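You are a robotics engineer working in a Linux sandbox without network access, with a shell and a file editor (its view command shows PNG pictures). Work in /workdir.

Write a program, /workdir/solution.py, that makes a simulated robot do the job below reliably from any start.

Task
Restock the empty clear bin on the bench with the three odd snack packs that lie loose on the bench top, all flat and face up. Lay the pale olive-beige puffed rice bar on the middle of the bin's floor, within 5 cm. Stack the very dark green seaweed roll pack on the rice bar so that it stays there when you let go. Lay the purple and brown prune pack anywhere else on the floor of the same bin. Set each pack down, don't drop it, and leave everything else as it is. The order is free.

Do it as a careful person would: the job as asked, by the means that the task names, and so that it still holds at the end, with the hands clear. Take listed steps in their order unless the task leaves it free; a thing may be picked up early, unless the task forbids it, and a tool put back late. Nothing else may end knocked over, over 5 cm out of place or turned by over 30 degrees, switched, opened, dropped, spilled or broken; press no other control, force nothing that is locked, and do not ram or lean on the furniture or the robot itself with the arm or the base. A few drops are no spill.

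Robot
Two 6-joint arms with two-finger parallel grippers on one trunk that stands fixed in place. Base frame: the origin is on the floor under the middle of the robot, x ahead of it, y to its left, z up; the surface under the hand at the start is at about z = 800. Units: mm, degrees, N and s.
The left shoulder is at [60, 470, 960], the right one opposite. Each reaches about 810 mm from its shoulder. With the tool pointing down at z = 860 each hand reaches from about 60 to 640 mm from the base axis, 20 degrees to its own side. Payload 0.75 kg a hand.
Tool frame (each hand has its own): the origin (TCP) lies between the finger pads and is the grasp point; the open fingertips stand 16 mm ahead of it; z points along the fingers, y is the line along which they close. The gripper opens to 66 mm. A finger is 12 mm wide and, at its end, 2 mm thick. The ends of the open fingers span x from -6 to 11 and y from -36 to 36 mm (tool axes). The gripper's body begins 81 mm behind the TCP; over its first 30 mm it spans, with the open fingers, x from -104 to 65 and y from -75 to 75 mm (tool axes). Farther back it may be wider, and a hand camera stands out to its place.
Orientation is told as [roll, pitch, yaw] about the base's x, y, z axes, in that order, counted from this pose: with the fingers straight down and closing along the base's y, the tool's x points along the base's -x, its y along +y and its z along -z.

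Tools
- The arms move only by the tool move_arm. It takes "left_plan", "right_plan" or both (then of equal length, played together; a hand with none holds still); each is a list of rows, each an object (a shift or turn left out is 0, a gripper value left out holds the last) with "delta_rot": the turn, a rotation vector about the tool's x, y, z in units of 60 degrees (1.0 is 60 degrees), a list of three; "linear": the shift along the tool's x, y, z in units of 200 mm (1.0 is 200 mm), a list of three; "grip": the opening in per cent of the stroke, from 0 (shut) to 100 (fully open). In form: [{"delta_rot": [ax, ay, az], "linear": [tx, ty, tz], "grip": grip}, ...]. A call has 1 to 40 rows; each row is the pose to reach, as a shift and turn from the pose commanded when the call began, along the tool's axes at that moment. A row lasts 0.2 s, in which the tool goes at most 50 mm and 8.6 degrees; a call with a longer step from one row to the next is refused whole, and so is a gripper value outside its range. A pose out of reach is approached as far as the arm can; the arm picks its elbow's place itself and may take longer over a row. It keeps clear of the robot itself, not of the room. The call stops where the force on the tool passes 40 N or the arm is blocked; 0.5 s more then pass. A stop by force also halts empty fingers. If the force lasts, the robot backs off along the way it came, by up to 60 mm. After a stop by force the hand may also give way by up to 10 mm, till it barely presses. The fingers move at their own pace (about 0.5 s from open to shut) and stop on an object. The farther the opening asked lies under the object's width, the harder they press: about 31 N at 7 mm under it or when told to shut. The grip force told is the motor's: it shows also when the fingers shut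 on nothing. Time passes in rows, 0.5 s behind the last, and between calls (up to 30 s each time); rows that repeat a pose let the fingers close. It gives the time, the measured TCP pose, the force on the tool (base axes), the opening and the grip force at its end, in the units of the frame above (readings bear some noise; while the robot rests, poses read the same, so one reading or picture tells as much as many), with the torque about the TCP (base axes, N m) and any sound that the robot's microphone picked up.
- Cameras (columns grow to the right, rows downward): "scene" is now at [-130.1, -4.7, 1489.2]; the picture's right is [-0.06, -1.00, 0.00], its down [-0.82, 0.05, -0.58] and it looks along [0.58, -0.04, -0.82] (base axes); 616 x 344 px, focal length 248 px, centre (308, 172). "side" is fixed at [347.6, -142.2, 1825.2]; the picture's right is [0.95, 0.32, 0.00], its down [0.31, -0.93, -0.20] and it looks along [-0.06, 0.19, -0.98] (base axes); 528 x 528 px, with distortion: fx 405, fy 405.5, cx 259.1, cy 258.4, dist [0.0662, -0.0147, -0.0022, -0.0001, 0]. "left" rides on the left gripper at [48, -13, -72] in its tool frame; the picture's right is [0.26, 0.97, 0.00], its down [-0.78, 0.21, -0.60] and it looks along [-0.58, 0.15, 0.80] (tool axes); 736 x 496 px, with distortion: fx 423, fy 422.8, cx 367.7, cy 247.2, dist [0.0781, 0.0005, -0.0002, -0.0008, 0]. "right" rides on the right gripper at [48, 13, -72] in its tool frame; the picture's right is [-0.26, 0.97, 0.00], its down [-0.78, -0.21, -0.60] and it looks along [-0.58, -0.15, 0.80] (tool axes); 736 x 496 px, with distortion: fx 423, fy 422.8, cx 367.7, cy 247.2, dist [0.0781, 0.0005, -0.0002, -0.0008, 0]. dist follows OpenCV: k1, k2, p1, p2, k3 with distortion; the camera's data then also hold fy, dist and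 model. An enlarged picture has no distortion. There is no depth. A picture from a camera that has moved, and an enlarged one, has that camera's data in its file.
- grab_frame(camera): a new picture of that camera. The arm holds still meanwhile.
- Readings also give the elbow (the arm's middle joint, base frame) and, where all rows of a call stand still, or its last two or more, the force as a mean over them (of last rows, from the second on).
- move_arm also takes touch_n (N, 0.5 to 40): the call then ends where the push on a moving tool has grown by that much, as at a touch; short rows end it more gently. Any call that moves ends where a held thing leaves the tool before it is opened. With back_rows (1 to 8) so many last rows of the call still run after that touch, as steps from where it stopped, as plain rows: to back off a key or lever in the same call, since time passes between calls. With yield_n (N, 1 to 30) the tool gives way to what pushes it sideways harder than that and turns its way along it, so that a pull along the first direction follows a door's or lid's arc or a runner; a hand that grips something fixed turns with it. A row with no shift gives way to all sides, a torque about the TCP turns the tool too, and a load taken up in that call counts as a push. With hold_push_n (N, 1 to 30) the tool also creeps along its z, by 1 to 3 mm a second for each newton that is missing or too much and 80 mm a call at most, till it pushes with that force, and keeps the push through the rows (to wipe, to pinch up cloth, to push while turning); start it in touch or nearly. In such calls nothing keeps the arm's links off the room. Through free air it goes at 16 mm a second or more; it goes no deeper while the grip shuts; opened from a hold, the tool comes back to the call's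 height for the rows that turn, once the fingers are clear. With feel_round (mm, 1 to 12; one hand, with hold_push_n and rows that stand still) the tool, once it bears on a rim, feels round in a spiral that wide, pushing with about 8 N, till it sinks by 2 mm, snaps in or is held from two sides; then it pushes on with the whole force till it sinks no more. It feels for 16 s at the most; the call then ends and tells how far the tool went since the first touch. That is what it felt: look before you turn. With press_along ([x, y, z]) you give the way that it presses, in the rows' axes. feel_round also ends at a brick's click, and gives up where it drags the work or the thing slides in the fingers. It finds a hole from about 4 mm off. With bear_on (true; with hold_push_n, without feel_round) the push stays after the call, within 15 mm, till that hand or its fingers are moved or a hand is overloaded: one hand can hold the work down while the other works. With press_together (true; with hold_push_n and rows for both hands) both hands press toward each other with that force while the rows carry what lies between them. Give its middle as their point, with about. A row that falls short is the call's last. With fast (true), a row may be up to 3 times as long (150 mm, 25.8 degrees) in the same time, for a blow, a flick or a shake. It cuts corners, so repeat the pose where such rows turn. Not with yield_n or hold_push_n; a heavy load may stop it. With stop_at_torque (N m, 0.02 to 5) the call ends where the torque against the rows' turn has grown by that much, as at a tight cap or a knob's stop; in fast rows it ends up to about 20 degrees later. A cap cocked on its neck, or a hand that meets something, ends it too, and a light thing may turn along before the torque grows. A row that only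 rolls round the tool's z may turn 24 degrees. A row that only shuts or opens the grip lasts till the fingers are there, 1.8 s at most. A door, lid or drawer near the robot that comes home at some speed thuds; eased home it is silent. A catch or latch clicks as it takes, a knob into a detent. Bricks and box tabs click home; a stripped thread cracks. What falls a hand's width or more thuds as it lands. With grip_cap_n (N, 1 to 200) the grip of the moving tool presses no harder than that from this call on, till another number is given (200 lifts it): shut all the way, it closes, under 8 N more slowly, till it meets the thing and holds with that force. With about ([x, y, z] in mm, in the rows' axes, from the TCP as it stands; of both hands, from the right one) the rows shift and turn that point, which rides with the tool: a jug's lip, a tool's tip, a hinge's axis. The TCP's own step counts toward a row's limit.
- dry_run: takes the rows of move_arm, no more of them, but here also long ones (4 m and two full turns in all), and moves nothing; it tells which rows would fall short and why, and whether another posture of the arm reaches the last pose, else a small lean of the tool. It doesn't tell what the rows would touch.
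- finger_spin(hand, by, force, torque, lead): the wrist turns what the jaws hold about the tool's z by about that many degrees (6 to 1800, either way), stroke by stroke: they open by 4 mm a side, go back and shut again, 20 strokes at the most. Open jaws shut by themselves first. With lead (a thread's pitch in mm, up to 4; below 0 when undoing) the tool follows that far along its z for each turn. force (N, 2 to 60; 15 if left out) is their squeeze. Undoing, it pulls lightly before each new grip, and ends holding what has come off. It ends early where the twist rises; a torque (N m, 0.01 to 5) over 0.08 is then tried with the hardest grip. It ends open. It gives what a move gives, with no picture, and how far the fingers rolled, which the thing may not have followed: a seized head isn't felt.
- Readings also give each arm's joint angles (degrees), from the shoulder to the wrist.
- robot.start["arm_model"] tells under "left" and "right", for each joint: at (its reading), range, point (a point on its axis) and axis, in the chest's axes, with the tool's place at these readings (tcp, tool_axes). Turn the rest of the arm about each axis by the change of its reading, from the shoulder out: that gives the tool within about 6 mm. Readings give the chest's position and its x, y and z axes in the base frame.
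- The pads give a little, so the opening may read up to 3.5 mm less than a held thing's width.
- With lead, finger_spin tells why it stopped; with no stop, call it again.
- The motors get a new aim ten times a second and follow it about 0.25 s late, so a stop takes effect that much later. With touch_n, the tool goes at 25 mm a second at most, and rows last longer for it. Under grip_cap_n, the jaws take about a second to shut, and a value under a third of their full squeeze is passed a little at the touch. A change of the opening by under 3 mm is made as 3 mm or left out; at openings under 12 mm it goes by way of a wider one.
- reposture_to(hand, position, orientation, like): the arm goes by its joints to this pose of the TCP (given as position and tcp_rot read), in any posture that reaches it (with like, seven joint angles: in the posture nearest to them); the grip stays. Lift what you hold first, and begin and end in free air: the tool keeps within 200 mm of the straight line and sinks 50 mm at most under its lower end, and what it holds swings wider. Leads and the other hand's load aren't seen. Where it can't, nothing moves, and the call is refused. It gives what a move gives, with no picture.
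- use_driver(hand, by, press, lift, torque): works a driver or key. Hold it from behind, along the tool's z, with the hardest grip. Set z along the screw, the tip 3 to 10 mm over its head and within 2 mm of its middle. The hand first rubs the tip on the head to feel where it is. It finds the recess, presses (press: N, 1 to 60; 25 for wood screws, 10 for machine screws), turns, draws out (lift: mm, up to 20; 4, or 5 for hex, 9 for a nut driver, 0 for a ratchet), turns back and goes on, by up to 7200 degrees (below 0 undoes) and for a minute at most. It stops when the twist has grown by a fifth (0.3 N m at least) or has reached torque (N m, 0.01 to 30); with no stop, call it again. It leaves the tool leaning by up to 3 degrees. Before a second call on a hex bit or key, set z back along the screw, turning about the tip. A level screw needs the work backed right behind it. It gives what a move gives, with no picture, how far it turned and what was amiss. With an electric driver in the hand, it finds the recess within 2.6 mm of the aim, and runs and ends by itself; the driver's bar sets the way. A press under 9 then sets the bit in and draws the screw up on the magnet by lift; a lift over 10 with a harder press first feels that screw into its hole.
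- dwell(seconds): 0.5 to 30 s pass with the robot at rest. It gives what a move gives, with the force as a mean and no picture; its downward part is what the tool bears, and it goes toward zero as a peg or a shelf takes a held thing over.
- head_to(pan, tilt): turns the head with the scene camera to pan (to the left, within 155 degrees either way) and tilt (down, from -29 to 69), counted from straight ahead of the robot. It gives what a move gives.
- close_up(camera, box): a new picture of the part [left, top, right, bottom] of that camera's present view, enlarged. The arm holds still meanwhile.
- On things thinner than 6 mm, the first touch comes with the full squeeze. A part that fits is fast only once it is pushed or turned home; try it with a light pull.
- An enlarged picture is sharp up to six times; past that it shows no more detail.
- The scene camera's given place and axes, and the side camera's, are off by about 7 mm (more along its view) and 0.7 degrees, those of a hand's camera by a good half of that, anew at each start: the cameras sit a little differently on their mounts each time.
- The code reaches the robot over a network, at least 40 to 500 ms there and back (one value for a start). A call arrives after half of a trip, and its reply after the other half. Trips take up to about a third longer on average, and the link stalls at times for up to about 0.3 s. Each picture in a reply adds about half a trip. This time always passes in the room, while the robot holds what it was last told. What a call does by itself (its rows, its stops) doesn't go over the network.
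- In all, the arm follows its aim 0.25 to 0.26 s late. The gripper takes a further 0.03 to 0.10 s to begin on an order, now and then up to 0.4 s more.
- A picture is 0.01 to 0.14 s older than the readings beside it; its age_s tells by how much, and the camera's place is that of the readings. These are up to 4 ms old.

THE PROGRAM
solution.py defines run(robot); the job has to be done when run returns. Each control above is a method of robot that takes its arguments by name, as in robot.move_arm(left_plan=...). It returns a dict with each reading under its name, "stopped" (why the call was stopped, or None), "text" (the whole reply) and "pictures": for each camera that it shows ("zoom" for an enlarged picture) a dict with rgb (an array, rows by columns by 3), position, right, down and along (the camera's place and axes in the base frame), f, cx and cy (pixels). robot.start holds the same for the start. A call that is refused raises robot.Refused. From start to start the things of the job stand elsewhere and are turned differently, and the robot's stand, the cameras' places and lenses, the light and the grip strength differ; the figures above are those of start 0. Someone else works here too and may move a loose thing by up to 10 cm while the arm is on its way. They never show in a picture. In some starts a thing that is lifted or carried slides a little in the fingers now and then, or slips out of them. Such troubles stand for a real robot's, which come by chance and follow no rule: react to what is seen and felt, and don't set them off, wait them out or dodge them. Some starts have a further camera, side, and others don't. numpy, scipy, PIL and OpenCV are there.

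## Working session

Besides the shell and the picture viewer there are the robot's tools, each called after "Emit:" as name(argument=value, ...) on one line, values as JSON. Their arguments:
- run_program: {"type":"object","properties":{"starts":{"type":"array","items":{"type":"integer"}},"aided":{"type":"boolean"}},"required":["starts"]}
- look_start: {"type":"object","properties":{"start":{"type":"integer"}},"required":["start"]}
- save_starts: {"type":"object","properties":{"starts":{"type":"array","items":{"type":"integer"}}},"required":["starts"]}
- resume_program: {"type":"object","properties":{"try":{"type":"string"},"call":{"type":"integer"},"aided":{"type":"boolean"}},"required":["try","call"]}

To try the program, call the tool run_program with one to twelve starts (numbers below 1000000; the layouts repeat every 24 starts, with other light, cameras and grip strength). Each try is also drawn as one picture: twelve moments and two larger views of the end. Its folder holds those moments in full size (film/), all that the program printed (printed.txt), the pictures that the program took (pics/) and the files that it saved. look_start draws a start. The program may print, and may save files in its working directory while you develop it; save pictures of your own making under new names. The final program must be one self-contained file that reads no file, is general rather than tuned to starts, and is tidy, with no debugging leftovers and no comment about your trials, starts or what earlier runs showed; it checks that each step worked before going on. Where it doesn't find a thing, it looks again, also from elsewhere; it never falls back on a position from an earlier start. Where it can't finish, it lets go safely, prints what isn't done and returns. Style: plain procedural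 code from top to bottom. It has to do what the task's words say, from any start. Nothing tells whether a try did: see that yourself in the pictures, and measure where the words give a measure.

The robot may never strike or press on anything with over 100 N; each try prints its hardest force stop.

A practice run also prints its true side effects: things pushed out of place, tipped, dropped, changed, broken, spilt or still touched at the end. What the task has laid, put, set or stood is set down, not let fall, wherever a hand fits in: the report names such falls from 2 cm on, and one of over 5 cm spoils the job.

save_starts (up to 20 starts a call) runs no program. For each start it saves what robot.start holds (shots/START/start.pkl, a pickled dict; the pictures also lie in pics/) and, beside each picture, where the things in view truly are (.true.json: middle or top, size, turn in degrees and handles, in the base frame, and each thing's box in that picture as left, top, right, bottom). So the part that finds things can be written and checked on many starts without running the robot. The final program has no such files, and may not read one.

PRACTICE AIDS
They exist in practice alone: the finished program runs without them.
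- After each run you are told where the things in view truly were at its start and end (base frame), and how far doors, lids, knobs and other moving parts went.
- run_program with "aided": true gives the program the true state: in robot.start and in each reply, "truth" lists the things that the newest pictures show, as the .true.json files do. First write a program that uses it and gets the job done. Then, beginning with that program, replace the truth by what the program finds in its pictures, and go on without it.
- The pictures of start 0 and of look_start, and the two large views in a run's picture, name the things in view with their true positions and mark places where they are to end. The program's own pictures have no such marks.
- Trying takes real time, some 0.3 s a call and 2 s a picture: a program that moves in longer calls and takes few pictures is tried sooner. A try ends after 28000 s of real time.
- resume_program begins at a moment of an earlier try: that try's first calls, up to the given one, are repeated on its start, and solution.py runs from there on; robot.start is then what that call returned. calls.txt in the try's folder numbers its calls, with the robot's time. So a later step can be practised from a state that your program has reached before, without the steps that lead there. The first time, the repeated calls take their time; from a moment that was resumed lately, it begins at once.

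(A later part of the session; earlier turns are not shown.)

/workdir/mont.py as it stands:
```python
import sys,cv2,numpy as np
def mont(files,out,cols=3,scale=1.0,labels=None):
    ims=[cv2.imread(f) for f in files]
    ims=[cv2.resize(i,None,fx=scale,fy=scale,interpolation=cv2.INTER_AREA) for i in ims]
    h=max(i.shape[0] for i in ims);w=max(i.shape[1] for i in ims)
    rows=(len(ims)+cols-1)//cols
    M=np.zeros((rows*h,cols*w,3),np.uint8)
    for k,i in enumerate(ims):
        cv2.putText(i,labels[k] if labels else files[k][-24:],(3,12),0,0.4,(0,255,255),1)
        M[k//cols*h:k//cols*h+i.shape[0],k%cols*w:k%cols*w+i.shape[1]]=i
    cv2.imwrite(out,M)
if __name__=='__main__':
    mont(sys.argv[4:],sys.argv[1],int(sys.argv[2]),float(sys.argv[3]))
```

Emit:
run_program(starts=[121,125,126,131,132,134,135,136,138,139,141,142], aided=false)

```text
start 121: the program ran to its end; ended at 235 s after 177 calls; force stops 0; side effects: none; picture: runs/026_start121/film.png
truly, at the start (base frame, mm): puffed rice bar middle [409.0, 247.0, 814.0], turned -100.0 degrees; egg yolk cake bin top [400.0, -50.0, 804.0], turned -90.0 degrees; seaweed roll pack middle [436.0, -281.0, 811.0], turned 109.0 degrees; prune pack middle [255.0, -363.0, 811.0], turned 95.0 degrees; egg yolk cake bin middle [398.0, -50.0, 862.0], turned -90.0 degrees; paper bag middle [590.0, -550.0, 890.0]; egg cake pack middle [556.0, -338.0, 819.0], turned -93.0 degrees; egg cake key middle [621.0, 57.0, 880.0], slid to -0.0 (shut 0.0, open 2.0); bayberry key middle [621.0, 15.0, 880.0], slid to -0.0 (shut 0.0, open 2.0); ginger key middle [621.0, 99.0, 880.0], slid to -0.0 (shut 0.0, open 2.0); cracker key middle [621.0, -27.0, 880.0], slid to -0.0 (shut 0.0, open 2.0); wafer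 key middle [621.0, 141.0, 880.0], slid to -0.0 (shut 0.0, open 2.0); tare key middle [621.0, -69.0, 880.0], slid to -0.0 (shut 0.0, open 2.0); bayberry sachet middle [540.0, 288.0, 849.0], turned 173.0 degrees; returns tray middle [600.0, -295.0, 815.0], turned -90.0 degrees; bayberry sachet middle [565.0, -237.0, 812.0], turned -86.0 degrees
truly, at the end (base frame, mm): puffed rice bar middle [373.0, -59.0, 816.0]; egg yolk cake bin top [400.0, -49.0, 804.0], turned -90.0 degrees; seaweed roll pack middle [371.0, -65.0, 837.0]; prune pack middle [478.0, -29.0, 813.0]; bayberry sachet middle [567.0, 399.0, 880.0], turned 61.0 degrees; bayberry sachet middle [589.0, 416.0, 897.0], turned -92.0 degrees; bayberry sachet middle [563.0, 384.0, 846.0], turned -149.0 degrees; bayberry sachet middle [624.0, 400.0, 905.0], turned -74.0 degrees; bayberry sachet middle [601.0, 401.0, 858.0], turned 82.0 degrees; bayberry sachet middle [540.0, 288.0, 849.0], turned 173.0 degrees; bayberry sachet middle [570.0, 402.0, 813.0], turned 68.0 degrees; paper bag middle [590.0, -550.0, 890.0]; bayberry sachet middle [602.0, 295.0, 888.0], turned 150.0 degrees; egg cake pack middle [556.0, -338.0, 819.0], turned -93.0 degrees; bayberry sachet middle [657.0, 417.0, 905.0], turned 88.0 degrees; bayberry sachet middle [553.0, 283.0, 825.0], turned -91.0 degrees
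truly, parts that move: egg cake key slides from 0 (shut) to 2 (open) mm: -0 at the start, -0 to -0 on the way, -0 at the end; bayberry key slides from 0 (shut) to 2 (open) mm: -0 at the start, -0 to -0 on the way, -0 at the end; ginger key slides from 0 (shut) to 2 (open) mm: -0 at the start, -0 to -0 on the way, -0 at the end; cracker key slides from 0 (shut) to 2 (open) mm: -0 at the start, -0 to -0 on the way, -0 at the end; wafer key slides from 0 (shut) to 2 (open) mm: -0 at the start, -0 to -0 on the way, -0 at the end; tare key slides from 0 (shut) to 2 (open) mm: -0 at the start, -0 to -0 on the way, -0 at the end; top middle bench drawer slides from 0 (shut) to 400 (open) mm: 0 at the start, 0 to 0 on the way, 0 at the end; print key slides from 0 (shut) to 2 (open) mm: -0 at the start, -0 to -0 on the way, -0 at the end
Done: the three packs lie in the bin as asked.

start 125: the program ran to its end; ended at 260 s after 184 calls; force stops 0; side effects: none; picture: runs/026_start125/film.png
truly, at the start (base frame, mm): puffed rice bar middle [356.0, 261.0, 814.0], turned 56.0 degrees; egg yolk cake bin top [374.0, -57.0, 804.0], turned -93.0 degrees; seaweed roll pack middle [380.0, -345.0, 811.0], turned -97.0 degrees; prune pack middle [269.0, -281.0, 811.0], turned 33.0 degrees; egg yolk cake bin middle [372.0, -57.0, 862.0], turned -93.0 degrees; egg cake key middle [621.0, 57.0, 880.0], slid to -0.0 (shut 0.0, open 2.0); ginger key middle [621.0, 99.0, 880.0], slid to -0.0 (shut 0.0, open 2.0); bayberry key middle [621.0, 15.0, 880.0], slid to -0.0 (shut 0.0, open 2.0); wafer key middle [621.0, 141.0, 880.0], slid to -0.0 (shut 0.0, open 2.0); cracker key middle [621.0, -27.0, 880.0], slid to -0.0 (shut 0.0, open 2.0); egg cake pack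 middle [556.0, -338.0, 819.0], turned -93.0 degrees; bayberry sachet middle [540.0, 288.0, 849.0], turned 173.0 degrees; tare key middle [621.0, -69.0, 880.0], slid to -0.0 (shut 0.0, open 2.0); bayberry sachet middle [553.0, 283.0, 825.0], turned -91.0 degrees; print key middle [621.0, -111.0, 880.0], slid to -0.0 (shut 0.0, open 2.0); bayberry sachet middle [565.0, -237.0, 812.0], turned -86.0 degrees
truly, at the end (base frame, mm): puffed rice bar middle [401.0, -36.0, 816.0]; egg yolk cake bin top [374.0, -57.0, 804.0], turned -93.0 degrees; seaweed roll pack middle [401.0, -41.0, 836.0]; prune pack middle [294.0, -74.0, 813.0]; bayberry sachet middle [567.0, 399.0, 880.0], turned 61.0 degrees; bayberry sachet middle [589.0, 416.0, 897.0], turned -92.0 degrees; bayberry sachet middle [563.0, 384.0, 846.0], turned -149.0 degrees; bayberry sachet middle [624.0, 400.0, 905.0], turned -74.0 degrees; bayberry sachet middle [540.0, 288.0, 849.0], turned 173.0 degrees; bayberry sachet middle [601.0, 401.0, 858.0], turned 82.0 degrees; bayberry sachet middle [570.0, 402.0, 813.0], turned 68.0 degrees; paper bag middle [590.0, -550.0, 890.0]; bayberry sachet middle [602.0, 295.0, 888.0], turned 150.0 degrees; egg cake pack middle [556.0, -338.0, 819.0], turned -93.0 degrees; bayberry sachet middle [657.0, 417.0, 905.0], turned 88.0 degrees; bayberry sachet middle [553.0, 283.0, 825.0], turned -91.0 degrees
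truly, parts that move: egg cake key slides from 0 (shut) to 2 (open) mm: -0 at the start, -0 to -0 on the way, -0 at the end; ginger key slides from 0 (shut) to 2 (open) mm: -0 at the start, -0 to -0 on the way, -0 at the end; bayberry key slides from 0 (shut) to 2 (open) mm: -0 at the start, -0 to -0 on the way, -0 at the end; wafer key slides from 0 (shut) to 2 (open) mm: -0 at the start, -0 to -0 on the way, -0 at the end; cracker key slides from 0 (shut) to 2 (open) mm: -0 at the start, -0 to -0 on the way, -0 at the end; tare key slides from 0 (shut) to 2 (open) mm: -0 at the start, -0 to -0 on the way, -0 at the end; print key slides from 0 (shut) to 2 (open) mm: -0 at the start, -0 to -0 on the way, -0 at the end; top middle bench drawer slides from 0 (shut) to 400 (open) mm: 0 at the start, 0 to 0 on the way, 0 at the end
Done: the three packs lie in the bin as asked.

start 126: the program ran to its end; ended at 337 s after 248 calls; force stops 0; side effects: none; picture: runs/026_start126/film.png
truly, at the start (base frame, mm): puffed rice bar middle [450.0, 198.0, 814.0], turned -13.0 degrees; egg yolk cake bin top [400.0, 0.0, 804.0], turned -90.0 degrees; seaweed roll pack middle [424.0, -208.0, 811.0], turned -71.0 degrees; prune pack middle [287.0, -216.0, 811.0], turned 25.0 degrees; egg yolk cake bin middle [398.0, 0.0, 862.0], turned -90.0 degrees; bayberry key middle [621.0, 65.0, 880.0], slid to -0.0 (shut 0.0, open 2.0); egg cake key middle [621.0, 107.0, 880.0], slid to -0.0 (shut 0.0, open 2.0); cracker key middle [621.0, 23.0, 880.0], slid to -0.0 (shut 0.0, open 2.0); ginger key middle [621.0, 149.0, 880.0], slid to -0.0 (shut 0.0, open 2.0); tare key middle [621.0, -19.0, 880.0], slid to -0.0 (shut 0.0, open 2.0); wafer key middle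 [621.0, 191.0, 880.0], slid to -0.0 (shut 0.0, open 2.0); print key middle [621.0, -61.0, 880.0], slid to -0.0 (shut 0.0, open 2.0); egg cake pack middle [556.0, -288.0, 819.0], turned -93.0 degrees; bayberry sachet middle [565.0, -187.0, 812.0], turned -86.0 degrees; bayberry sachet middle [540.0, 338.0, 849.0], turned 173.0 degrees; bayberry sachet middle [553.0, 333.0, 825.0], turned -91.0 degrees
truly, at the end (base frame, mm): puffed rice bar middle [378.0, -15.0, 816.0]; egg yolk cake bin top [400.0, 2.0, 804.0], turned -90.0 degrees; seaweed roll pack middle [378.0, -18.0, 836.0]; prune pack middle [482.0, 15.0, 813.0]; bayberry sachet middle [567.0, 449.0, 880.0], turned 61.0 degrees; bayberry sachet middle [589.0, 466.0, 897.0], turned -92.0 degrees; bayberry sachet middle [563.0, 434.0, 846.0], turned -149.0 degrees; bayberry sachet middle [540.0, 338.0, 849.0], turned 173.0 degrees; bayberry sachet middle [624.0, 450.0, 905.0], turned -74.0 degrees; paper bag middle [590.0, -500.0, 890.0]; bayberry sachet middle [602.0, 345.0, 888.0], turned 150.0 degrees; bayberry sachet middle [553.0, 333.0, 825.0], turned -91.0 degrees; bayberry sachet middle [657.0, 467.0, 905.0], turned 88.0 degrees; bayberry sachet middle [604.0, 333.0, 848.0], turned 100.0 degrees; bayberry sachet middle [644.0, 338.0, 909.0], turned -176.0 degrees; bayberry sachet middle [587.0, 351.0, 814.0], turned -144.0 degrees
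truly, parts that move: bayberry key slides from 0 (shut) to 2 (open) mm: -0 at the start, -0 to -0 on the way, -0 at the end; egg cake key slides from 0 (shut) to 2 (open) mm: -0 at the start, -0 to -0 on the way, -0 at the end; cracker key slides from 0 (shut) to 2 (open) mm: -0 at the start, -0 to -0 on the way, -0 at the end; ginger key slides from 0 (shut) to 2 (open) mm: -0 at the start, -0 to -0 on the way, -0 at the end; tare key slides from 0 (shut) to 2 (open) mm: -0 at the start, -0 to -0 on the way, -0 at the end; wafer key slides from 0 (shut) to 2 (open) mm: -0 at the start, -0 to -0 on the way, -0 at the end; print key slides from 0 (shut) to 2 (open) mm: -0 at the start, -0 to -0 on the way, -0 at the end; top middle bench drawer slides from 0 (shut) to 400 (open) mm: 0 at the start, 0 to 0 on the way, 0 at the end
Done: the three packs lie in the bin as asked.

start 131: the program ran to its end; ended at 352 s after 243 calls; force stops 0; side effects: prune was dropped, not set down; picture: runs/026_start131/film.png
truly, at the start (base frame, mm): puffed rice bar middle [358.0, 243.0, 814.0], turned -100.0 degrees; egg yolk cake bin top [400.0, -50.0, 804.0], turned -90.0 degrees; seaweed roll pack middle [409.0, -308.0, 811.0], turned -57.0 degrees; prune pack middle [279.0, -357.0, 811.0], turned -177.0 degrees; egg yolk cake bin middle [398.0, -50.0, 862.0], turned -90.0 degrees; egg cake pack middle [556.0, -338.0, 819.0], turned -93.0 degrees; bayberry sachet middle [565.0, -237.0, 812.0], turned -86.0 degrees; bayberry key middle [621.0, 15.0, 880.0], slid to -0.0 (shut 0.0, open 2.0); cracker key middle [621.0, -27.0, 880.0], slid to -0.0 (shut 0.0, open 2.0); egg cake key middle [621.0, 57.0, 880.0], slid to -0.0 (shut 0.0, open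 2.0); tare key middle [621.0, -69.0, 880.0], slid to -0.0 (shut 0.0, open 2.0); ginger key middle [621.0, 99.0, 880.0], slid to -0.0 (shut 0.0, open 2.0); returns tray middle [600.0, -295.0, 815.0], turned -90.0 degrees; print key middle [621.0, -111.0, 880.0], slid to -0.0 (shut 0.0, open 2.0); wafer key middle [621.0, 141.0, 880.0], slid to -0.0 (shut 0.0, open 2.0); soda cracker pack middle [645.0, -340.0, 816.0], turned -88.0 degrees
truly, at the end (base frame, mm): puffed rice bar middle [377.0, -57.0, 816.0]; egg yolk cake bin top [400.0, -50.0, 804.0], turned -90.0 degrees; seaweed roll pack middle [369.0, -50.0, 836.0]; prune pack middle [470.0, 5.0, 814.0]; bayberry sachet middle [567.0, 399.0, 880.0], turned 61.0 degrees; bayberry sachet middle [589.0, 416.0, 897.0], turned -92.0 degrees; bayberry sachet middle [563.0, 384.0, 846.0], turned -149.0 degrees; bayberry sachet middle [624.0, 400.0, 905.0], turned -74.0 degrees; bayberry sachet middle [540.0, 288.0, 849.0], turned 173.0 degrees; bayberry sachet middle [570.0, 402.0, 813.0], turned 68.0 degrees; paper bag middle [590.0, -550.0, 890.0]; bayberry sachet middle [602.0, 295.0, 888.0], turned 150.0 degrees; bayberry sachet middle [657.0, 417.0, 905.0], turned 88.0 degrees; egg cake pack middle [556.0, -338.0, 819.0], turned -93.0 degrees; bayberry sachet middle [553.0, 283.0, 825.0], turned -91.0 degrees; bayberry sachet middle [604.0, 283.0, 848.0], turned 100.0 degrees
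truly, parts that move: bayberry key slides from 0 (shut) to 2 (open) mm: -0 at the start, -0 to -0 on the way, -0 at the end; cracker key slides from 0 (shut) to 2 (open) mm: -0 at the start, -0 to -0 on the way, -0 at the end; egg cake key slides from 0 (shut) to 2 (open) mm: -0 at the start, -0 to -0 on the way, -0 at the end; tare key slides from 0 (shut) to 2 (open) mm: -0 at the start, -0 to -0 on the way, -0 at the end; ginger key slides from 0 (shut) to 2 (open) mm: -0 at the start, -0 to -0 on the way, -0 at the end; print key slides from 0 (shut) to 2 (open) mm: -0 at the start, -0 to -0 on the way, -0 at the end; wafer key slides from 0 (shut) to 2 (open) mm: -0 at the start, -0 to -0 on the way, -0 at the end; top middle bench drawer slides from 0 (shut) to 400 (open) mm: 0 at the start, 0 to 0 on the way, 0 at the end
Not done: the prune pack is not seen lying on the bin's floor.

start 132: the program ran to its end; ended at 328 s after 232 calls; force stops 0; side effects: none; picture: runs/026_start132/film.png
truly, at the start (base frame, mm): puffed rice bar middle [321.0, 228.0, 814.0], turned -105.0 degrees; egg yolk cake bin top [400.0, 0.0, 804.0], turned -90.0 degrees; seaweed roll pack middle [433.0, -216.0, 811.0], turned -41.0 degrees; prune pack middle [276.0, -318.0, 811.0], turned -11.0 degrees; egg yolk cake bin middle [398.0, 0.0, 862.0], turned -90.0 degrees; cracker key middle [621.0, 23.0, 880.0], slid to -0.0 (shut 0.0, open 2.0); bayberry key middle [621.0, 65.0, 880.0], slid to -0.0 (shut 0.0, open 2.0); tare key middle [621.0, -19.0, 880.0], slid to -0.0 (shut 0.0, open 2.0); egg cake key middle [621.0, 107.0, 880.0], slid to -0.0 (shut 0.0, open 2.0); print key middle [621.0, -61.0, 880.0], slid to -0.0 (shut 0.0, open 2.0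); ginger key middle [621.0, 149.0, 880.0], slid to -0.0 (shut 0.0, open 2.0); egg cake pack middle [556.0, -288.0, 819.0], turned -93.0 degrees; bayberry sachet middle [565.0, -187.0, 812.0], turned -86.0 degrees; wafer key middle [621.0, 191.0, 880.0], slid to -0.0 (shut 0.0, open 2.0); returns tray middle [600.0, -245.0, 815.0], turned -90.0 degrees; bayberry sachet middle [540.0, 338.0, 849.0], turned 173.0 degrees
truly, at the end (base frame, mm): puffed rice bar middle [423.0, 12.0, 816.0]; egg yolk cake bin top [400.0, 0.0, 804.0], turned -90.0 degrees; seaweed roll pack middle [428.0, 11.0, 836.0]; prune pack middle [316.0, -6.0, 813.0]; bayberry sachet middle [567.0, 449.0, 880.0], turned 61.0 degrees; bayberry sachet middle [589.0, 466.0, 897.0], turned -92.0 degrees; bayberry sachet middle [563.0, 434.0, 846.0], turned -149.0 degrees; bayberry sachet middle [540.0, 338.0, 849.0], turned 173.0 degrees; bayberry sachet middle [624.0, 450.0, 905.0], turned -74.0 degrees; paper bag middle [590.0, -500.0, 890.0]; bayberry sachet middle [602.0, 345.0, 888.0], turned 150.0 degrees; bayberry sachet middle [553.0, 333.0, 825.0], turned -91.0 degrees; bayberry sachet middle [657.0, 467.0, 905.0], turned 88.0 degrees; bayberry sachet middle [604.0, 333.0, 848.0], turned 100.0 degrees; bayberry sachet middle [587.0, 351.0, 814.0], turned -144.0 degrees; bayberry sachet middle [644.0, 338.0, 909.0], turned -176.0 degrees
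truly, parts that move: cracker key slides from 0 (shut) to 2 (open) mm: -0 at the start, -0 to -0 on the way, -0 at the end; bayberry key slides from 0 (shut) to 2 (open) mm: -0 at the start, -0 to -0 on the way, -0 at the end; tare key slides from 0 (shut) to 2 (open) mm: -0 at the start, -0 to -0 on the way, -0 at the end; egg cake key slides from 0 (shut) to 2 (open) mm: -0 at the start, -0 to -0 on the way, -0 at the end; print key slides from 0 (shut) to 2 (open) mm: -0 at the start, -0 to -0 on the way, -0 at the end; ginger key slides from 0 (shut) to 2 (open) mm: -0 at the start, -0 to -0 on the way, -0 at the end; wafer key slides from 0 (shut) to 2 (open) mm: -0 at the start, -0 to -0 on the way, -0 at the end; top middle bench drawer slides from 0 (shut) to 400 (open) mm: 0 at the start, 0 to 0 on the way, 0 at the end
Done: the three packs lie in the bin as asked.

start 134: the program ran to its end; ended at 223 s after 188 calls; force stops 0; side effects: none; picture: runs/026_start134/film.png
truly, at the start (base frame, mm): puffed rice bar middle [372.0, 195.0, 814.0], turned -55.0 degrees; egg yolk cake bin top [408.0, -56.0, 804.0], turned 92.0 degrees; seaweed roll pack middle [496.0, -334.0, 811.0], turned -103.0 degrees; prune pack middle [352.0, -380.0, 811.0], turned 53.0 degrees; egg yolk cake bin middle [409.0, -56.0, 862.0], turned 92.0 degrees; bayberry key middle [671.0, 15.0, 880.0], slid to -0.0 (shut 0.0, open 2.0); cracker key middle [671.0, -27.0, 880.0], slid to -0.0 (shut 0.0, open 2.0); egg cake key middle [671.0, 57.0, 880.0], slid to -0.0 (shut 0.0, open 2.0); tare key middle [671.0, -69.0, 880.0], slid to -0.0 (shut 0.0, open 2.0); egg cake pack middle [606.0, -338.0, 819.0], turned -93.0 degrees; ginger key middle [671.0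, 99.0, 880.0], slid to -0.0 (shut 0.0, open 2.0); print key middle [671.0, -111.0, 880.0], slid to -0.0 (shut 0.0, open 2.0); bayberry sachet middle [615.0, -237.0, 812.0], turned -86.0 degrees; wafer key middle [671.0, 141.0, 880.0], slid to -0.0 (shut 0.0, open 2.0); returns tray middle [650.0, -295.0, 815.0], turned -90.0 degrees; bayberry sachet middle [590.0, 288.0, 849.0], turned 173.0 degrees
truly, at the end (base frame, mm): puffed rice bar middle [382.0, -73.0, 816.0]; egg yolk cake bin top [408.0, -56.0, 804.0], turned 92.0 degrees; seaweed roll pack middle [381.0, -64.0, 837.0]; prune pack middle [483.0, -32.0, 813.0]; bayberry sachet middle [617.0, 399.0, 880.0], turned 61.0 degrees; bayberry sachet middle [639.0, 416.0, 897.0], turned -92.0 degrees; bayberry sachet middle [613.0, 384.0, 846.0], turned -149.0 degrees; bayberry sachet middle [590.0, 288.0, 849.0], turned 173.0 degrees; bayberry sachet middle [674.0, 400.0, 905.0], turned -74.0 degrees; paper bag middle [640.0, -550.0, 890.0]; bayberry sachet middle [603.0, 283.0, 825.0], turned -91.0 degrees; egg cake pack middle [606.0, -338.0, 819.0], turned -93.0 degrees; bayberry sachet middle [652.0, 296.0, 888.0], turned 150.0 degrees; bayberry sachet middle [707.0, 417.0, 905.0], turned 88.0 degrees
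truly, parts that move: bayberry key slides from 0 (shut) to 2 (open) mm: -0 at the start, -0 to -0 on the way, -0 at the end; cracker key slides from 0 (shut) to 2 (open) mm: -0 at the start, -0 to -0 on the way, -0 at the end; egg cake key slides from 0 (shut) to 2 (open) mm: -0 at the start, -0 to -0 on the way, -0 at the end; tare key slides from 0 (shut) to 2 (open) mm: -0 at the start, -0 to -0 on the way, -0 at the end; ginger key slides from 0 (shut) to 2 (open) mm: -0 at the start, -0 to -0 on the way, -0 at the end; print key slides from 0 (shut) to 2 (open) mm: -0 at the start, -0 to -0 on the way, -0 at the end; wafer key slides from 0 (shut) to 2 (open) mm: -0 at the start, -0 to -0 on the way, -0 at the end; top middle bench drawer slides from 0 (shut) to 400 (open) mm: 0 at the start, 0 to 0 on the way, 0 at the end
Done: the three packs lie in the bin as asked.

start 135: the program ran to its end; ended at 207 s after 191 calls; force stops 0; side effects: none; picture: runs/026_start135/film.png
truly, at the start (base frame, mm): puffed rice bar middle [458.0, 184.0, 814.0], turned 79.0 degrees; egg yolk cake bin top [400.0, 0.0, 804.0], turned -90.0 degrees; seaweed roll pack middle [441.0, -241.0, 811.0], turned 117.0 degrees; prune pack middle [280.0, -331.0, 811.0], turned -159.0 degrees; egg yolk cake bin middle [398.0, 0.0, 862.0], turned -90.0 degrees; egg cake pack middle [556.0, -288.0, 819.0], turned -93.0 degrees; cracker key middle [621.0, 23.0, 880.0], slid to -0.0 (shut 0.0, open 2.0); bayberry key middle [621.0, 65.0, 880.0], slid to -0.0 (shut 0.0, open 2.0); tare key middle [621.0, -19.0, 880.0], slid to -0.0 (shut 0.0, open 2.0); egg cake key middle [621.0, 107.0, 880.0], slid to -0.0 (shut 0.0, open 2.0); paper bag middle [590.0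, -500.0, 890.0]; print key middle [621.0, -61.0, 880.0], slid to -0.0 (shut 0.0, open 2.0); ginger key middle [621.0, 149.0, 880.0], slid to -0.0 (shut 0.0, open 2.0); bayberry sachet middle [565.0, -187.0, 812.0], turned -86.0 degrees; returns tray middle [600.0, -245.0, 815.0], turned -90.0 degrees; wafer key middle [621.0, 191.0, 880.0], slid to -0.0 (shut 0.0, open 2.0)
truly, at the end (base frame, mm): puffed rice bar middle [377.0, -5.0, 816.0]; seaweed roll pack middle [375.0, 0.0, 836.0]; prune pack middle [485.0, 18.0, 813.0]; bayberry sachet middle [567.0, 449.0, 880.0], turned 61.0 degrees; bayberry sachet middle [589.0, 466.0, 897.0], turned -92.0 degrees; bayberry sachet middle [563.0, 434.0, 846.0], turned -149.0 degrees; bayberry sachet middle [540.0, 338.0, 849.0], turned 173.0 degrees; bayberry sachet middle [624.0, 450.0, 905.0], turned -74.0 degrees; bayberry sachet middle [601.0, 451.0, 858.0], turned 82.0 degrees; paper bag middle [590.0, -500.0, 890.0]; bayberry sachet middle [602.0, 346.0, 888.0], turned 150.0 degrees; bayberry sachet middle [553.0, 333.0, 825.0], turned -91.0 degrees; bayberry sachet middle [657.0, 467.0, 905.0], turned 88.0 degrees; bayberry sachet middle [604.0, 333.0, 848.0], turned 100.0 degrees; bayberry sachet middle [644.0, 338.0, 909.0], turned -176.0 degrees; egg cake pack middle [556.0, -288.0, 819.0], turned -93.0 degrees
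truly, parts that move: cracker key slides from 0 (shut) to 2 (open) mm: -0 at the start, -0 to -0 on the way, -0 at the end; bayberry key slides from 0 (shut) to 2 (open) mm: -0 at the start, -0 to -0 on the way, -0 at the end; tare key slides from 0 (shut) to 2 (open) mm: -0 at the start, -0 to -0 on the way, -0 at the end; egg cake key slides from 0 (shut) to 2 (open) mm: -0 at the start, -0 to -0 on the way, -0 at the end; print key slides from 0 (shut) to 2 (open) mm: -0 at the start, -0 to -0 on the way, -0 at the end; ginger key slides from 0 (shut) to 2 (open) mm: -0 at the start, -0 to -0 on the way, -0 at the end; wafer key slides from 0 (shut) to 2 (open) mm: -0 at the start, -0 to -0 on the way, -0 at the end; top middle bench drawer slides from 0 (shut) to 400 (open) mm: 0 at the start, 0 to 0 on the way, 0 at the end
Done: the three packs lie in the bin as asked.

start 136: the program ran to its end; ended at 277 s after 205 calls; force stops 0; side effects: none; picture: runs/026_start136/film.png
truly, at the start (base frame, mm): puffed rice bar middle [302.0, 325.0, 814.0], turned 134.0 degrees; egg yolk cake bin top [400.0, 0.0, 804.0], turned -90.0 degrees; seaweed roll pack middle [409.0, -311.0, 811.0], turned -10.0 degrees; prune pack middle [327.0, -196.0, 811.0], turned -87.0 degrees; egg yolk cake bin middle [398.0, 0.0, 862.0], turned -90.0 degrees; bayberry key middle [621.0, 65.0, 880.0], slid to -0.0 (shut 0.0, open 2.0); egg cake key middle [621.0, 107.0, 880.0], slid to -0.0 (shut 0.0, open 2.0); cracker key middle [621.0, 23.0, 880.0], slid to -0.0 (shut 0.0, open 2.0); ginger key middle [621.0, 149.0, 880.0], slid to -0.0 (shut 0.0, open 2.0); tare key middle [621.0, -19.0, 880.0], slid to -0.0 (shut 0.0, open 2.0); bayberry sachet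 middle [565.0, -187.0, 812.0], turned -86.0 degrees; egg cake pack middle [556.0, -288.0, 819.0], turned -93.0 degrees; wafer key middle [621.0, 191.0, 880.0], slid to -0.0 (shut 0.0, open 2.0); print key middle [621.0, -61.0, 880.0], slid to -0.0 (shut 0.0, open 2.0); returns tray middle [600.0, -245.0, 815.0], turned -90.0 degrees; bayberry sachet middle [540.0, 338.0, 849.0], turned 173.0 degrees
truly, at the end (base frame, mm): puffed rice bar middle [373.0, -16.0, 816.0]; egg yolk cake bin top [400.0, 0.0, 804.0], turned -90.0 degrees; seaweed roll pack middle [379.0, -17.0, 836.0]; prune pack middle [470.0, 18.0, 813.0]; bayberry sachet middle [567.0, 449.0, 880.0], turned 61.0 degrees; bayberry sachet middle [589.0, 466.0, 897.0], turned -92.0 degrees; bayberry sachet middle [563.0, 434.0, 846.0], turned -149.0 degrees; bayberry sachet middle [540.0, 338.0, 849.0], turned 173.0 degrees; bayberry sachet middle [624.0, 450.0, 905.0], turned -74.0 degrees; bayberry sachet middle [601.0, 451.0, 858.0], turned 82.0 degrees; bayberry sachet middle [570.0, 452.0, 813.0], turned 68.0 degrees; bayberry sachet middle [602.0, 345.0, 888.0], turned 150.0 degrees; paper bag middle [590.0, -500.0, 890.0]; bayberry sachet middle [553.0, 333.0, 825.0], turned -91.0 degrees; bayberry sachet middle [657.0, 467.0, 905.0], turned 88.0 degrees; bayberry sachet middle [604.0, 333.0, 848.0], turned 100.0 degrees
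truly, parts that move: bayberry key slides from 0 (shut) to 2 (open) mm: -0 at the start, -0 to -0 on the way, -0 at the end; egg cake key slides from 0 (shut) to 2 (open) mm: -0 at the start, -0 to -0 on the way, -0 at the end; cracker key slides from 0 (shut) to 2 (open) mm: -0 at the start, -0 to -0 on the way, -0 at the end; ginger key slides from 0 (shut) to 2 (open) mm: -0 at the start, -0 to -0 on the way, -0 at the end; tare key slides from 0 (shut) to 2 (open) mm: -0 at the start, -0 to -0 on the way, -0 at the end; wafer key slides from 0 (shut) to 2 (open) mm: -0 at the start, -0 to -0 on the way, -0 at the end; print key slides from 0 (shut) to 2 (open) mm: -0 at the start, -0 to -0 on the way, -0 at the end; top middle bench drawer slides from 0 (shut) to 400 (open) mm: 0 at the start, 0 to 0 on the way, 0 at the end
Done: the three packs lie in the bin as asked.

start 138: the program ran to its end; ended at 269 s after 204 calls; force stops 0; side effects: none; picture: runs/026_start138/film.png
truly, at the start (base frame, mm): puffed rice bar middle [333.0, 266.0, 814.0], turned 50.0 degrees; egg yolk cake bin top [400.0, 50.0, 804.0], turned -90.0 degrees; seaweed roll pack middle [391.0, -147.0, 811.0], turned 141.0 degrees; prune pack middle [251.0, -138.0, 811.0], turned -94.0 degrees; egg yolk cake bin middle [399.0, 50.0, 862.0], turned -90.0 degrees; ginger key middle [621.0, 199.0, 880.0], slid to -0.0 (shut 0.0, open 2.0); wafer key middle [621.0, 241.0, 880.0], slid to -0.0 (shut 0.0, open 2.0); egg cake key middle [621.0, 157.0, 880.0], slid to -0.0 (shut 0.0, open 2.0); bayberry sachet middle [540.0, 388.0, 849.0], turned 173.0 degrees; bayberry key middle [621.0, 115.0, 880.0], slid to -0.0 (shut 0.0, open 2.0); bayberry sachet middle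 [565.0, -137.0, 812.0], turned -86.0 degrees; cracker key middle [621.0, 73.0, 880.0], slid to -0.0 (shut 0.0, open 2.0); egg cake pack middle [556.0, -238.0, 819.0], turned -93.0 degrees; bayberry sachet middle [553.0, 383.0, 825.0], turned -91.0 degrees; bayberry sachet middle [602.0, 395.0, 888.0], turned 150.0 degrees; tare key middle [621.0, 31.0, 880.0], slid to -0.0 (shut 0.0, open 2.0)
truly, at the end (base frame, mm): puffed rice bar middle [427.0, 60.0, 816.0]; egg yolk cake bin top [400.0, 50.0, 804.0], turned -90.0 degrees; seaweed roll pack middle [428.0, 55.0, 836.0]; prune pack middle [329.0, 42.0, 813.0]; bayberry sachet middle [567.0, 499.0, 880.0], turned 61.0 degrees; bayberry sachet middle [540.0, 388.0, 849.0], turned 173.0 degrees; bayberry sachet middle [589.0, 516.0, 897.0], turned -92.0 degrees; bayberry sachet middle [563.0, 484.0, 846.0], turned -149.0 degrees; bayberry sachet middle [602.0, 395.0, 888.0], turned 150.0 degrees; bayberry sachet middle [553.0, 383.0, 825.0], turned -91.0 degrees; bayberry sachet middle [624.0, 500.0, 905.0], turned -74.0 degrees; paper bag middle [590.0, -450.0, 890.0]; bayberry sachet middle [604.0, 383.0, 848.0], turned 100.0 degrees; bayberry sachet middle [644.0, 388.0, 909.0], turned -176.0 degrees; bayberry sachet middle [657.0, 517.0, 905.0], turned 88.0 degrees; bayberry sachet middle [664.0, 373.0, 923.0], turned -93.0 degrees
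truly, parts that move: ginger key slides from 0 (shut) to 2 (open) mm: -0 at the start, -0 to -0 on the way, -0 at the end; wafer key slides from 0 (shut) to 2 (open) mm: -0 at the start, -0 to -0 on the way, -0 at the end; egg cake key slides from 0 (shut) to 2 (open) mm: -0 at the start, -0 to -0 on the way, -0 at the end; bayberry key slides from 0 (shut) to 2 (open) mm: -0 at the start, -0 to -0 on the way, -0 at the end; cracker key slides from 0 (shut) to 2 (open) mm: -0 at the start, -0 to -0 on the way, -0 at the end; tare key slides from 0 (shut) to 2 (open) mm: -0 at the start, -0 to -0 on the way, -0 at the end; print key slides from 0 (shut) to 2 (open) mm: -0 at the start, -0 to -0 on the way, -0 at the end; top middle bench drawer slides from 0 (shut) to 400 (open) mm: 0 at the start, 0 to 0 on the way, 0 at the end
Done: the three packs lie in the bin as asked.

start 139: the program ran to its end; ended at 231 s after 180 calls; force stops 1, the hardest at 40 N; side effects: none; picture: runs/026_start139/film.png
truly, at the start (base frame, mm): puffed rice bar middle [399.0, 268.0, 814.0], turned 124.0 degrees; egg yolk cake bin top [377.0, 37.0, 804.0], turned -109.0 degrees; seaweed roll pack middle [338.0, -264.0, 811.0], turned -13.0 degrees; prune pack middle [258.0, -379.0, 811.0], turned -108.0 degrees; egg yolk cake bin middle [376.0, 37.0, 862.0], turned -109.0 degrees; egg cake key middle [621.0, 57.0, 880.0], slid to -0.0 (shut 0.0, open 2.0); ginger key middle [621.0, 99.0, 880.0], slid to -0.0 (shut 0.0, open 2.0); bayberry key middle [621.0, 15.0, 880.0], slid to -0.0 (shut 0.0, open 2.0); wafer key middle [621.0, 141.0, 880.0], slid to -0.0 (shut 0.0, open 2.0); cracker key middle [621.0, -27.0, 880.0], slid to -0.0 (shut 0.0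, open 2.0); bayberry sachet middle [540.0, 288.0, 849.0], turned 173.0 degrees; tare key middle [621.0, -69.0, 880.0], slid to -0.0 (shut 0.0, open 2.0); bayberry sachet middle [553.0, 283.0, 825.0], turned -91.0 degrees; print key middle [621.0, -111.0, 880.0], slid to -0.0 (shut 0.0, open 2.0); egg cake pack middle [556.0, -338.0, 819.0], turned -93.0 degrees; bayberry sachet middle [565.0, -237.0, 812.0], turned -86.0 degrees
truly, at the end (base frame, mm): puffed rice bar middle [356.0, 67.0, 816.0]; seaweed roll pack middle [353.0, 61.0, 836.0]; prune pack middle [431.0, 1.0, 813.0]; bayberry sachet middle [567.0, 399.0, 880.0], turned 61.0 degrees; bayberry sachet middle [589.0, 416.0, 897.0], turned -92.0 degrees; bayberry sachet middle [563.0, 384.0, 846.0], turned -149.0 degrees; bayberry sachet middle [624.0, 400.0, 905.0], turned -74.0 degrees; bayberry sachet middle [540.0, 288.0, 849.0], turned 173.0 degrees; bayberry sachet middle [601.0, 401.0, 858.0], turned 82.0 degrees; bayberry sachet middle [570.0, 402.0, 813.0], turned 68.0 degrees; paper bag middle [590.0, -550.0, 890.0]; bayberry sachet middle [602.0, 295.0, 888.0], turned 150.0 degrees; egg cake pack middle [556.0, -338.0, 819.0], turned -93.0 degrees; bayberry sachet middle [657.0, 417.0, 905.0], turned 88.0 degrees; bayberry sachet middle [553.0, 283.0, 825.0], turned -91.0 degrees; bayberry sachet middle [587.0, 301.0, 814.0], turned -144.0 degrees
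truly, parts that move: egg cake key slides from 0 (shut) to 2 (open) mm: -0 at the start, -0 to -0 on the way, -0 at the end; ginger key slides from 0 (shut) to 2 (open) mm: -0 at the start, -0 to -0 on the way, -0 at the end; bayberry key slides from 0 (shut) to 2 (open) mm: -0 at the start, -0 to -0 on the way, -0 at the end; wafer key slides from 0 (shut) to 2 (open) mm: -0 at the start, -0 to -0 on the way, -0 at the end; cracker key slides from 0 (shut) to 2 (open) mm: -0 at the start, -0 to -0 on the way, -0 at the end; tare key slides from 0 (shut) to 2 (open) mm: -0 at the start, -0 to -0 on the way, -0 at the end; print key slides from 0 (shut) to 2 (open) mm: -0 at the start, -0 to -0 on the way, -0 at the end; top middle bench drawer slides from 0 (shut) to 400 (open) mm: 0 at the start, 0 to 0 on the way, 0 at the end
Done: the three packs lie in the bin as asked.

start 141: the program ran to its end; ended at 277 s after 180 calls; force stops 0; side effects: none; picture: runs/026_start141/film.png
truly, at the start (base frame, mm): puffed rice bar middle [341.0, 271.0, 814.0], turned 148.0 degrees; egg yolk cake bin top [389.0, -55.0, 804.0], turned -90.0 degrees; seaweed roll pack middle [402.0, -325.0, 811.0], turned -92.0 degrees; prune pack middle [301.0, -385.0, 811.0], turned 95.0 degrees; egg yolk cake bin middle [388.0, -55.0, 862.0], turned -90.0 degrees; egg cake pack middle [556.0, -338.0, 819.0], turned -93.0 degrees; bayberry key middle [621.0, 15.0, 880.0], slid to -0.0 (shut 0.0, open 2.0); cracker key middle [621.0, -27.0, 880.0], slid to -0.0 (shut 0.0, open 2.0); egg cake key middle [621.0, 57.0, 880.0], slid to -0.0 (shut 0.0, open 2.0); tare key middle [621.0, -69.0, 880.0], slid to -0.0 (shut 0.0, open 2.0); ginger key middle [621.0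, 99.0, 880.0], slid to -0.0 (shut 0.0, open 2.0); print key middle [621.0, -111.0, 880.0], slid to -0.0 (shut 0.0, open 2.0); bayberry sachet middle [565.0, -237.0, 812.0], turned -86.0 degrees; wafer key middle [621.0, 141.0, 880.0], slid to -0.0 (shut 0.0, open 2.0); returns tray middle [600.0, -295.0, 815.0], turned -90.0 degrees; paper bag middle [590.0, -550.0, 890.0]
truly, at the end (base frame, mm): puffed rice bar middle [405.0, -47.0, 816.0]; egg yolk cake bin top [389.0, -55.0, 804.0], turned -90.0 degrees; seaweed roll pack middle [408.0, -50.0, 836.0]; prune pack middle [302.0, -83.0, 813.0]; bayberry sachet middle [567.0, 399.0, 880.0], turned 61.0 degrees; bayberry sachet middle [589.0, 416.0, 897.0], turned -92.0 degrees; bayberry sachet middle [563.0, 384.0, 846.0], turned -149.0 degrees; bayberry sachet middle [624.0, 400.0, 905.0], turned -74.0 degrees; bayberry sachet middle [540.0, 288.0, 849.0], turned 173.0 degrees; bayberry sachet middle [569.0, 402.0, 813.0], turned 68.0 degrees; paper bag middle [590.0, -550.0, 890.0]; bayberry sachet middle [602.0, 296.0, 888.0], turned 150.0 degrees; bayberry sachet middle [657.0, 417.0, 905.0], turned 88.0 degrees; egg cake pack middle [556.0, -338.0, 819.0], turned -93.0 degrees; bayberry sachet middle [553.0, 283.0, 825.0], turned -91.0 degrees; bayberry sachet middle [586.0, 301.0, 814.0], turned -144.0 degrees
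truly, parts that move: bayberry key slides from 0 (shut) to 2 (open) mm: -0 at the start, -0 to -0 on the way, -0 at the end; cracker key slides from 0 (shut) to 2 (open) mm: -0 at the start, -0 to -0 on the way, -0 at the end; egg cake key slides from 0 (shut) to 2 (open) mm: -0 at the start, -0 to -0 on the way, -0 at the end; tare key slides from 0 (shut) to 2 (open) mm: -0 at the start, -0 to -0 on the way, -0 at the end; ginger key slides from 0 (shut) to 2 (open) mm: -0 at the start, -0 to -0 on the way, -0 at the end; print key slides from 0 (shut) to 2 (open) mm: -0 at the start, -0 to -0 on the way, -0 at the end; wafer key slides from 0 (shut) to 2 (open) mm: -0 at the start, -0 to -0 on the way, -0 at the end; top middle bench drawer slides from 0 (shut) to 400 (open) mm: 0 at the start, 0 to 0 on the way, 0 at the end
Done: the three packs lie in the bin as asked.

start 142: the program ran to its end; ended at 227 s after 185 calls; force stops 0; side effects: none; picture: runs/026_start142/film.png
truly, at the start (base frame, mm): puffed rice bar middle [284.0, 210.0, 814.0], turned -106.0 degrees; egg yolk cake bin top [400.0, 0.0, 804.0], turned -90.0 degrees; seaweed roll pack middle [406.0, -304.0, 811.0], turned 10.0 degrees; prune pack middle [267.0, -304.0, 811.0], turned 41.0 degrees; egg yolk cake bin middle [398.0, 0.0, 862.0], turned -90.0 degrees; cracker key middle [621.0, 23.0, 880.0], slid to -0.0 (shut 0.0, open 2.0); bayberry key middle [621.0, 65.0, 880.0], slid to -0.0 (shut 0.0, open 2.0); tare key middle [621.0, -19.0, 880.0], slid to -0.0 (shut 0.0, open 2.0); egg cake key middle [621.0, 107.0, 880.0], slid to -0.0 (shut 0.0, open 2.0); print key middle [621.0, -61.0, 880.0], slid to -0.0 (shut 0.0, open 2.0); ginger key middle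 [621.0, 149.0, 880.0], slid to -0.0 (shut 0.0, open 2.0); wafer key middle [621.0, 191.0, 880.0], slid to -0.0 (shut 0.0, open 2.0); bayberry sachet middle [565.0, -187.0, 812.0], turned -86.0 degrees; egg cake pack middle [556.0, -288.0, 819.0], turned -93.0 degrees; bayberry sachet middle [540.0, 338.0, 849.0], turned 173.0 degrees; paper bag middle [590.0, -500.0, 890.0]
truly, at the end (base frame, mm): puffed rice bar middle [376.0, -11.0, 816.0]; egg yolk cake bin top [400.0, 0.0, 804.0], turned -90.0 degrees; seaweed roll pack middle [378.0, -12.0, 836.0]; prune pack middle [476.0, 21.0, 813.0]; bayberry sachet middle [567.0, 449.0, 880.0], turned 61.0 degrees; bayberry sachet middle [589.0, 466.0, 897.0], turned -92.0 degrees; bayberry sachet middle [563.0, 434.0, 846.0], turned -149.0 degrees; bayberry sachet middle [540.0, 338.0, 849.0], turned 173.0 degrees; bayberry sachet middle [624.0, 450.0, 905.0], turned -74.0 degrees; paper bag middle [590.0, -500.0, 890.0]; bayberry sachet middle [602.0, 346.0, 888.0], turned 150.0 degrees; bayberry sachet middle [553.0, 333.0, 825.0], turned -91.0 degrees; bayberry sachet middle [657.0, 467.0, 905.0], turned 88.0 degrees; bayberry sachet middle [604.0, 333.0, 848.0], turned 100.0 degrees; bayberry sachet middle [644.0, 338.0, 909.0], turned -176.0 degrees; egg cake pack middle [556.0, -288.0, 819.0], turned -93.0 degrees
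truly, parts that move: cracker key slides from 0 (shut) to 2 (open) mm: -0 at the start, -0 to -0 on the way, -0 at the end; bayberry key slides from 0 (shut) to 2 (open) mm: -0 at the start, -0 to -0 on the way, -0 at the end; tare key slides from 0 (shut) to 2 (open) mm: -0 at the start, -0 to -0 on the way, -0 at the end; egg cake key slides from 0 (shut) to 2 (open) mm: -0 at the start, -0 to -0 on the way, -0 at the end; print key slides from 0 (shut) to 2 (open) mm: -0 at the start, -0 to -0 on the way, -0 at the end; ginger key slides from 0 (shut) to 2 (open) mm: -0 at the start, -0 to -0 on the way, -0 at the end; wafer key slides from 0 (shut) to 2 (open) mm: -0 at the start, -0 to -0 on the way, -0 at the end; top middle bench drawer slides from 0 (shut) to 400 (open) mm: 0 at the start, 0 to 0 on the way, 0 at the end
Done: the three packs lie in the bin as asked.
```

```bash
cd /workdir; grep -vE " (scene|slant|TODO) " runs/026_start131/notes.txt | cut -c1-190 | sed -n '/plan prune/,$p' | grep -v ' bin ' | head -48; grep -B4 -A2 STOP runs/026_start139/notes.txt | cut -c1-250; cat my/mc0.txt | awk '$2!="ok" || $3>0.9' | cut -c1-200; wc -l my/mc0.txt
```

```text
122 plan prune aside risk 0.1 0.1 0.01 ('right', 10, 180) [72. 24.] 20 44
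135 close prune 0.50 1.00 0.63 [ -5. -4.1 -0.3 356.2 -0.8] #25
139 close prune 0.49 1.00 0.79 [11.2 -2.1 -2.8 -0.8 4.7] #26
144 close prune 0.48 1.00 0.72 [-2.1 0.9 2.2 0.1 -5.8] #27
144 drift right [ 4.1 -5.3 -0.9 -4.5 0. ]
154 at grasp [-0.1 -0.7 0.3 -0.4 0. -0.4] [3.8, 0.6, 0.4]
158 shut 33.1 1.2 [-1.4 -0.2 -0.3 -0. -0.4 0.2]
165 held prune 0.86 [-1. 0. 2.] 0.6 #28
170 held prune 0.84 [0. 0. 2.] 0.3 #29
177 held prune 0.18 [14. -1. 2.] 0.2 #31
185 packs {'seaweed': ([ 404., -307., 811., -57., 3.]), 'prune': ([ 470., 6., 815., -163., 3.]), 'rice': ([371., -56., 818., -62., 3.])} #36
196 packs {'seaweed': ([ 404., -307., 811., -57., 3.]), 'prune': ([ 470., 6., 815., -163., 3.]), 'rice': ([371., -56., 818., -62., 3.])} #41
196 plan prune aside risk 5.6 5.6 5.51 ('right', 30, 180) [72. 24.] 20 44
196 plan seaweed stack risk 0.68 0.68 0.6 ('right', 30, 0) [-26. -4.] 20 314
212 close rice 0.49 1.00 0.62 [ 1.1 -0.4 -3.7 1. -0.3] #42
220 close rice 0.44 0.94 0.69 [ 0.7 -1.1 6.1 0.3 3.6] #43
220 drift right [ 5.6 -6.5 2.1 -3.2 0. ]
229 close seaweed 0.54 1.00 0.72 [-3.1 -3.5 -0.7 -1.3 -2.1] #44
233 close seaweed 0.46 0.96 0.81 [ 3.1 -3.8 -1.2 -0.3 0.2] #45
238 close seaweed 0.37 0.89 0.82 [ 0.8 -0.2 -0.6 0.1 -0.4] #46
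238 drift right [ 6.5 -14. -0.4 -4.7 0. ]
248 at grasp [-0.7 1.4 1.3 -0. 0. 0. ] [-3.3, 4.9, 5.7]
252 shut 36.7 0.9 [ 2.1 -3.2 -0.3 0.1 -0.1 -0.2]
259 held seaweed 0.61 [2. 0. 1.] 1.0 #47
263 held seaweed 0.64 [3. 0. 0.] 0.6 #48
271 held seaweed 0.63 [3. 0. 0.] 0.4 #51
284 down [-0.4 -0. 2.3 -0.1 -0.2 -0.1] [-10.1, -18.4, 2.0]
294 packs {'seaweed': ([364., -51., 837., -45., 7.]), 'prune': ([ 470., 6., 815., -163., 3.]), 'rice': ([371., -56., 818., -62., 3.])} #58
294 plan prune aside risk 5.64 5.64 5.5 ('right', 30, 180) [84. 12.] 20 44
306 packs {'seaweed': ([365., -52., 837., -45., 8.]), 'prune': ([ 472., 5., 815., -162., 3.]), 'rice': ([371., -56., 818., -62., 3.])} #65
306 plan prune aside risk 6.45 6.45 6.31 ('right', 30, 180) [84. 24.] 20 44
319 packs {'seaweed': ([363., -49., 837., -45., 8.]), 'prune': ([ 469., 7., 815., -163., 3.]), 'rice': ([371., -56., 818., -62., 3.])} #72
319 plan prune aside risk 3.27 3.27 3.16 ('right', 30, 180) [72. 24.] 20 46
331 packs {'seaweed': ([364., -51., 837., -44., 8.]), 'prune': ([ 470., 6., 815., -163., 3.]), 'rice': ([371., -56., 818., -62., 3.])} #79
331 plan prune aside risk 5.02 5.02 4.88 ('right', 30, 180) [84. 12.] 20 44
344 packs {'seaweed': ([365., -52., 837., -45., 8.]), 'prune': ([ 472., 5., 815., -162., 3.]), 'rice': ([371., -56., 818., -62., 3.])} #86
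206 held seaweed 0.75 [1. 0. 2.] 0.7 #36
206 bin 0.9 [377. 39. -18.5] #37
206 scene rice 0.64 1.00 1.00 dz 7 [358.1 66.7 818. 40.3 4.9] #38
212 held seaweed 0.78 [-1. -0. 4.] 0.5 #39
214 STOP right stopped in row 1 (right hand): the force on the tool passed its limit at 40 N (the readings are from after the stop); the commanded pose is now the measured one [353. 68. 844. -0. 8. 58.] [3.7, 5.1, 0.6]
214 down [ -0.3 -2.1 -10.7 -0.1 -1.9 0. ] [3.7, 5.1, 0.6]
224 bin 0.94 [380. 37. -19.5] #40
27 ok 1.07 [6, 195, 9] r:midl10>20 1.07 p:asir20>20 0.35 s:star20>20 0.05
44 ok 0.98 [99, 17, 51] r:midl20>20 0.02 p:asir20>20 0.07 s:star-10>-10 0.98
50 STUCK [('seaweed', 'stack')] 9.00 [138, 5, 236] r:midl20>10 0.66 p:asir0>0 0.10
54 STUCK [('prune', 'aside')] 9.00 [5, 151, 6] r:midl30>20 1.37 s:star10>10 0.02
55 ok 1.50 [7, 173, 72] r:midl10>20 1.50 p:asil20>20 0.08 s:star20>30 0.18
57 STUCK [('prune', 'aside')] 9.00 [193, 92, 229] r:midl20>20 0.03 s:star10>10 0.01
58 ok 1.70 [57, 55, 33] r:midl20>20 0.05 s:star20>30 0.16 p:asir0>20 1.70
60 ok 1.98 [14, 254, 175] r:midl30>20 1.98 p:asir10>10 0.31 s:star10>10 0.05
66 ok 1.91 [18, 34, 104] r:midl20>20 1.91 p:asir20>30 0.13 s:star0>10 0.25
77 STUCK [('prune', 'aside')] 9.00 [39, 79, 14] r:midl20>20 0.03 s:star10>10 0.01
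84 STUCK [('rice', 'middle'), ('seaweed', 'stack')] 9.00 [146, 73, 238] p:asir10>10 0.30
91 my/mc0.txt
```

```bash
cd /workdir; r=runs/026_start131; python mont.py my/a.png 4 0.55 $r/n028.jpg $r/n029.jpg $r/n031.jpg $r/n034.jpg; grep -n "" $r/calls.txt | awk -F'[: ]+' '$0 ~ /./' | sed -n '100,124p' | cut -c1-150; grep -E "^21[0-9]" runs/026_start139/trace.txt
```

```text
100:100 157.0 s move_arm
101:101 158.3 s dwell
102:102 159.7 s dwell
103:103 160.1 s grab_frame
104:104 161.7 s move_arm
105:105 163.6 s move_arm
106:106 164.9 s dwell
107:107 165.4 s grab_frame
108:108 168.7 s move_arm
109:109 170.1 s dwell
110:110 170.4 s grab_frame
111:111 171.2 s close_up
112:112 173.5 s move_arm
113:113 175.5 s move_arm
114:114 176.9 s dwell
115:115 177.3 s grab_frame
116:116 179.1 s move_arm
117:117 180.6 s move_arm
118:118 184.0 s move_arm
119:119 185.4 s head_to
120:120 185.8 s grab_frame
121:121 186.3 s close_up
122:122 187.9 s close_up
123:123 188.8 s close_up
124:124 190.0 s close_up
212 settle 1.5 [ -2.4 1.4 -10.8 0.8 1.7 -0.2] [-9.8, -19.4, 0.8]
```

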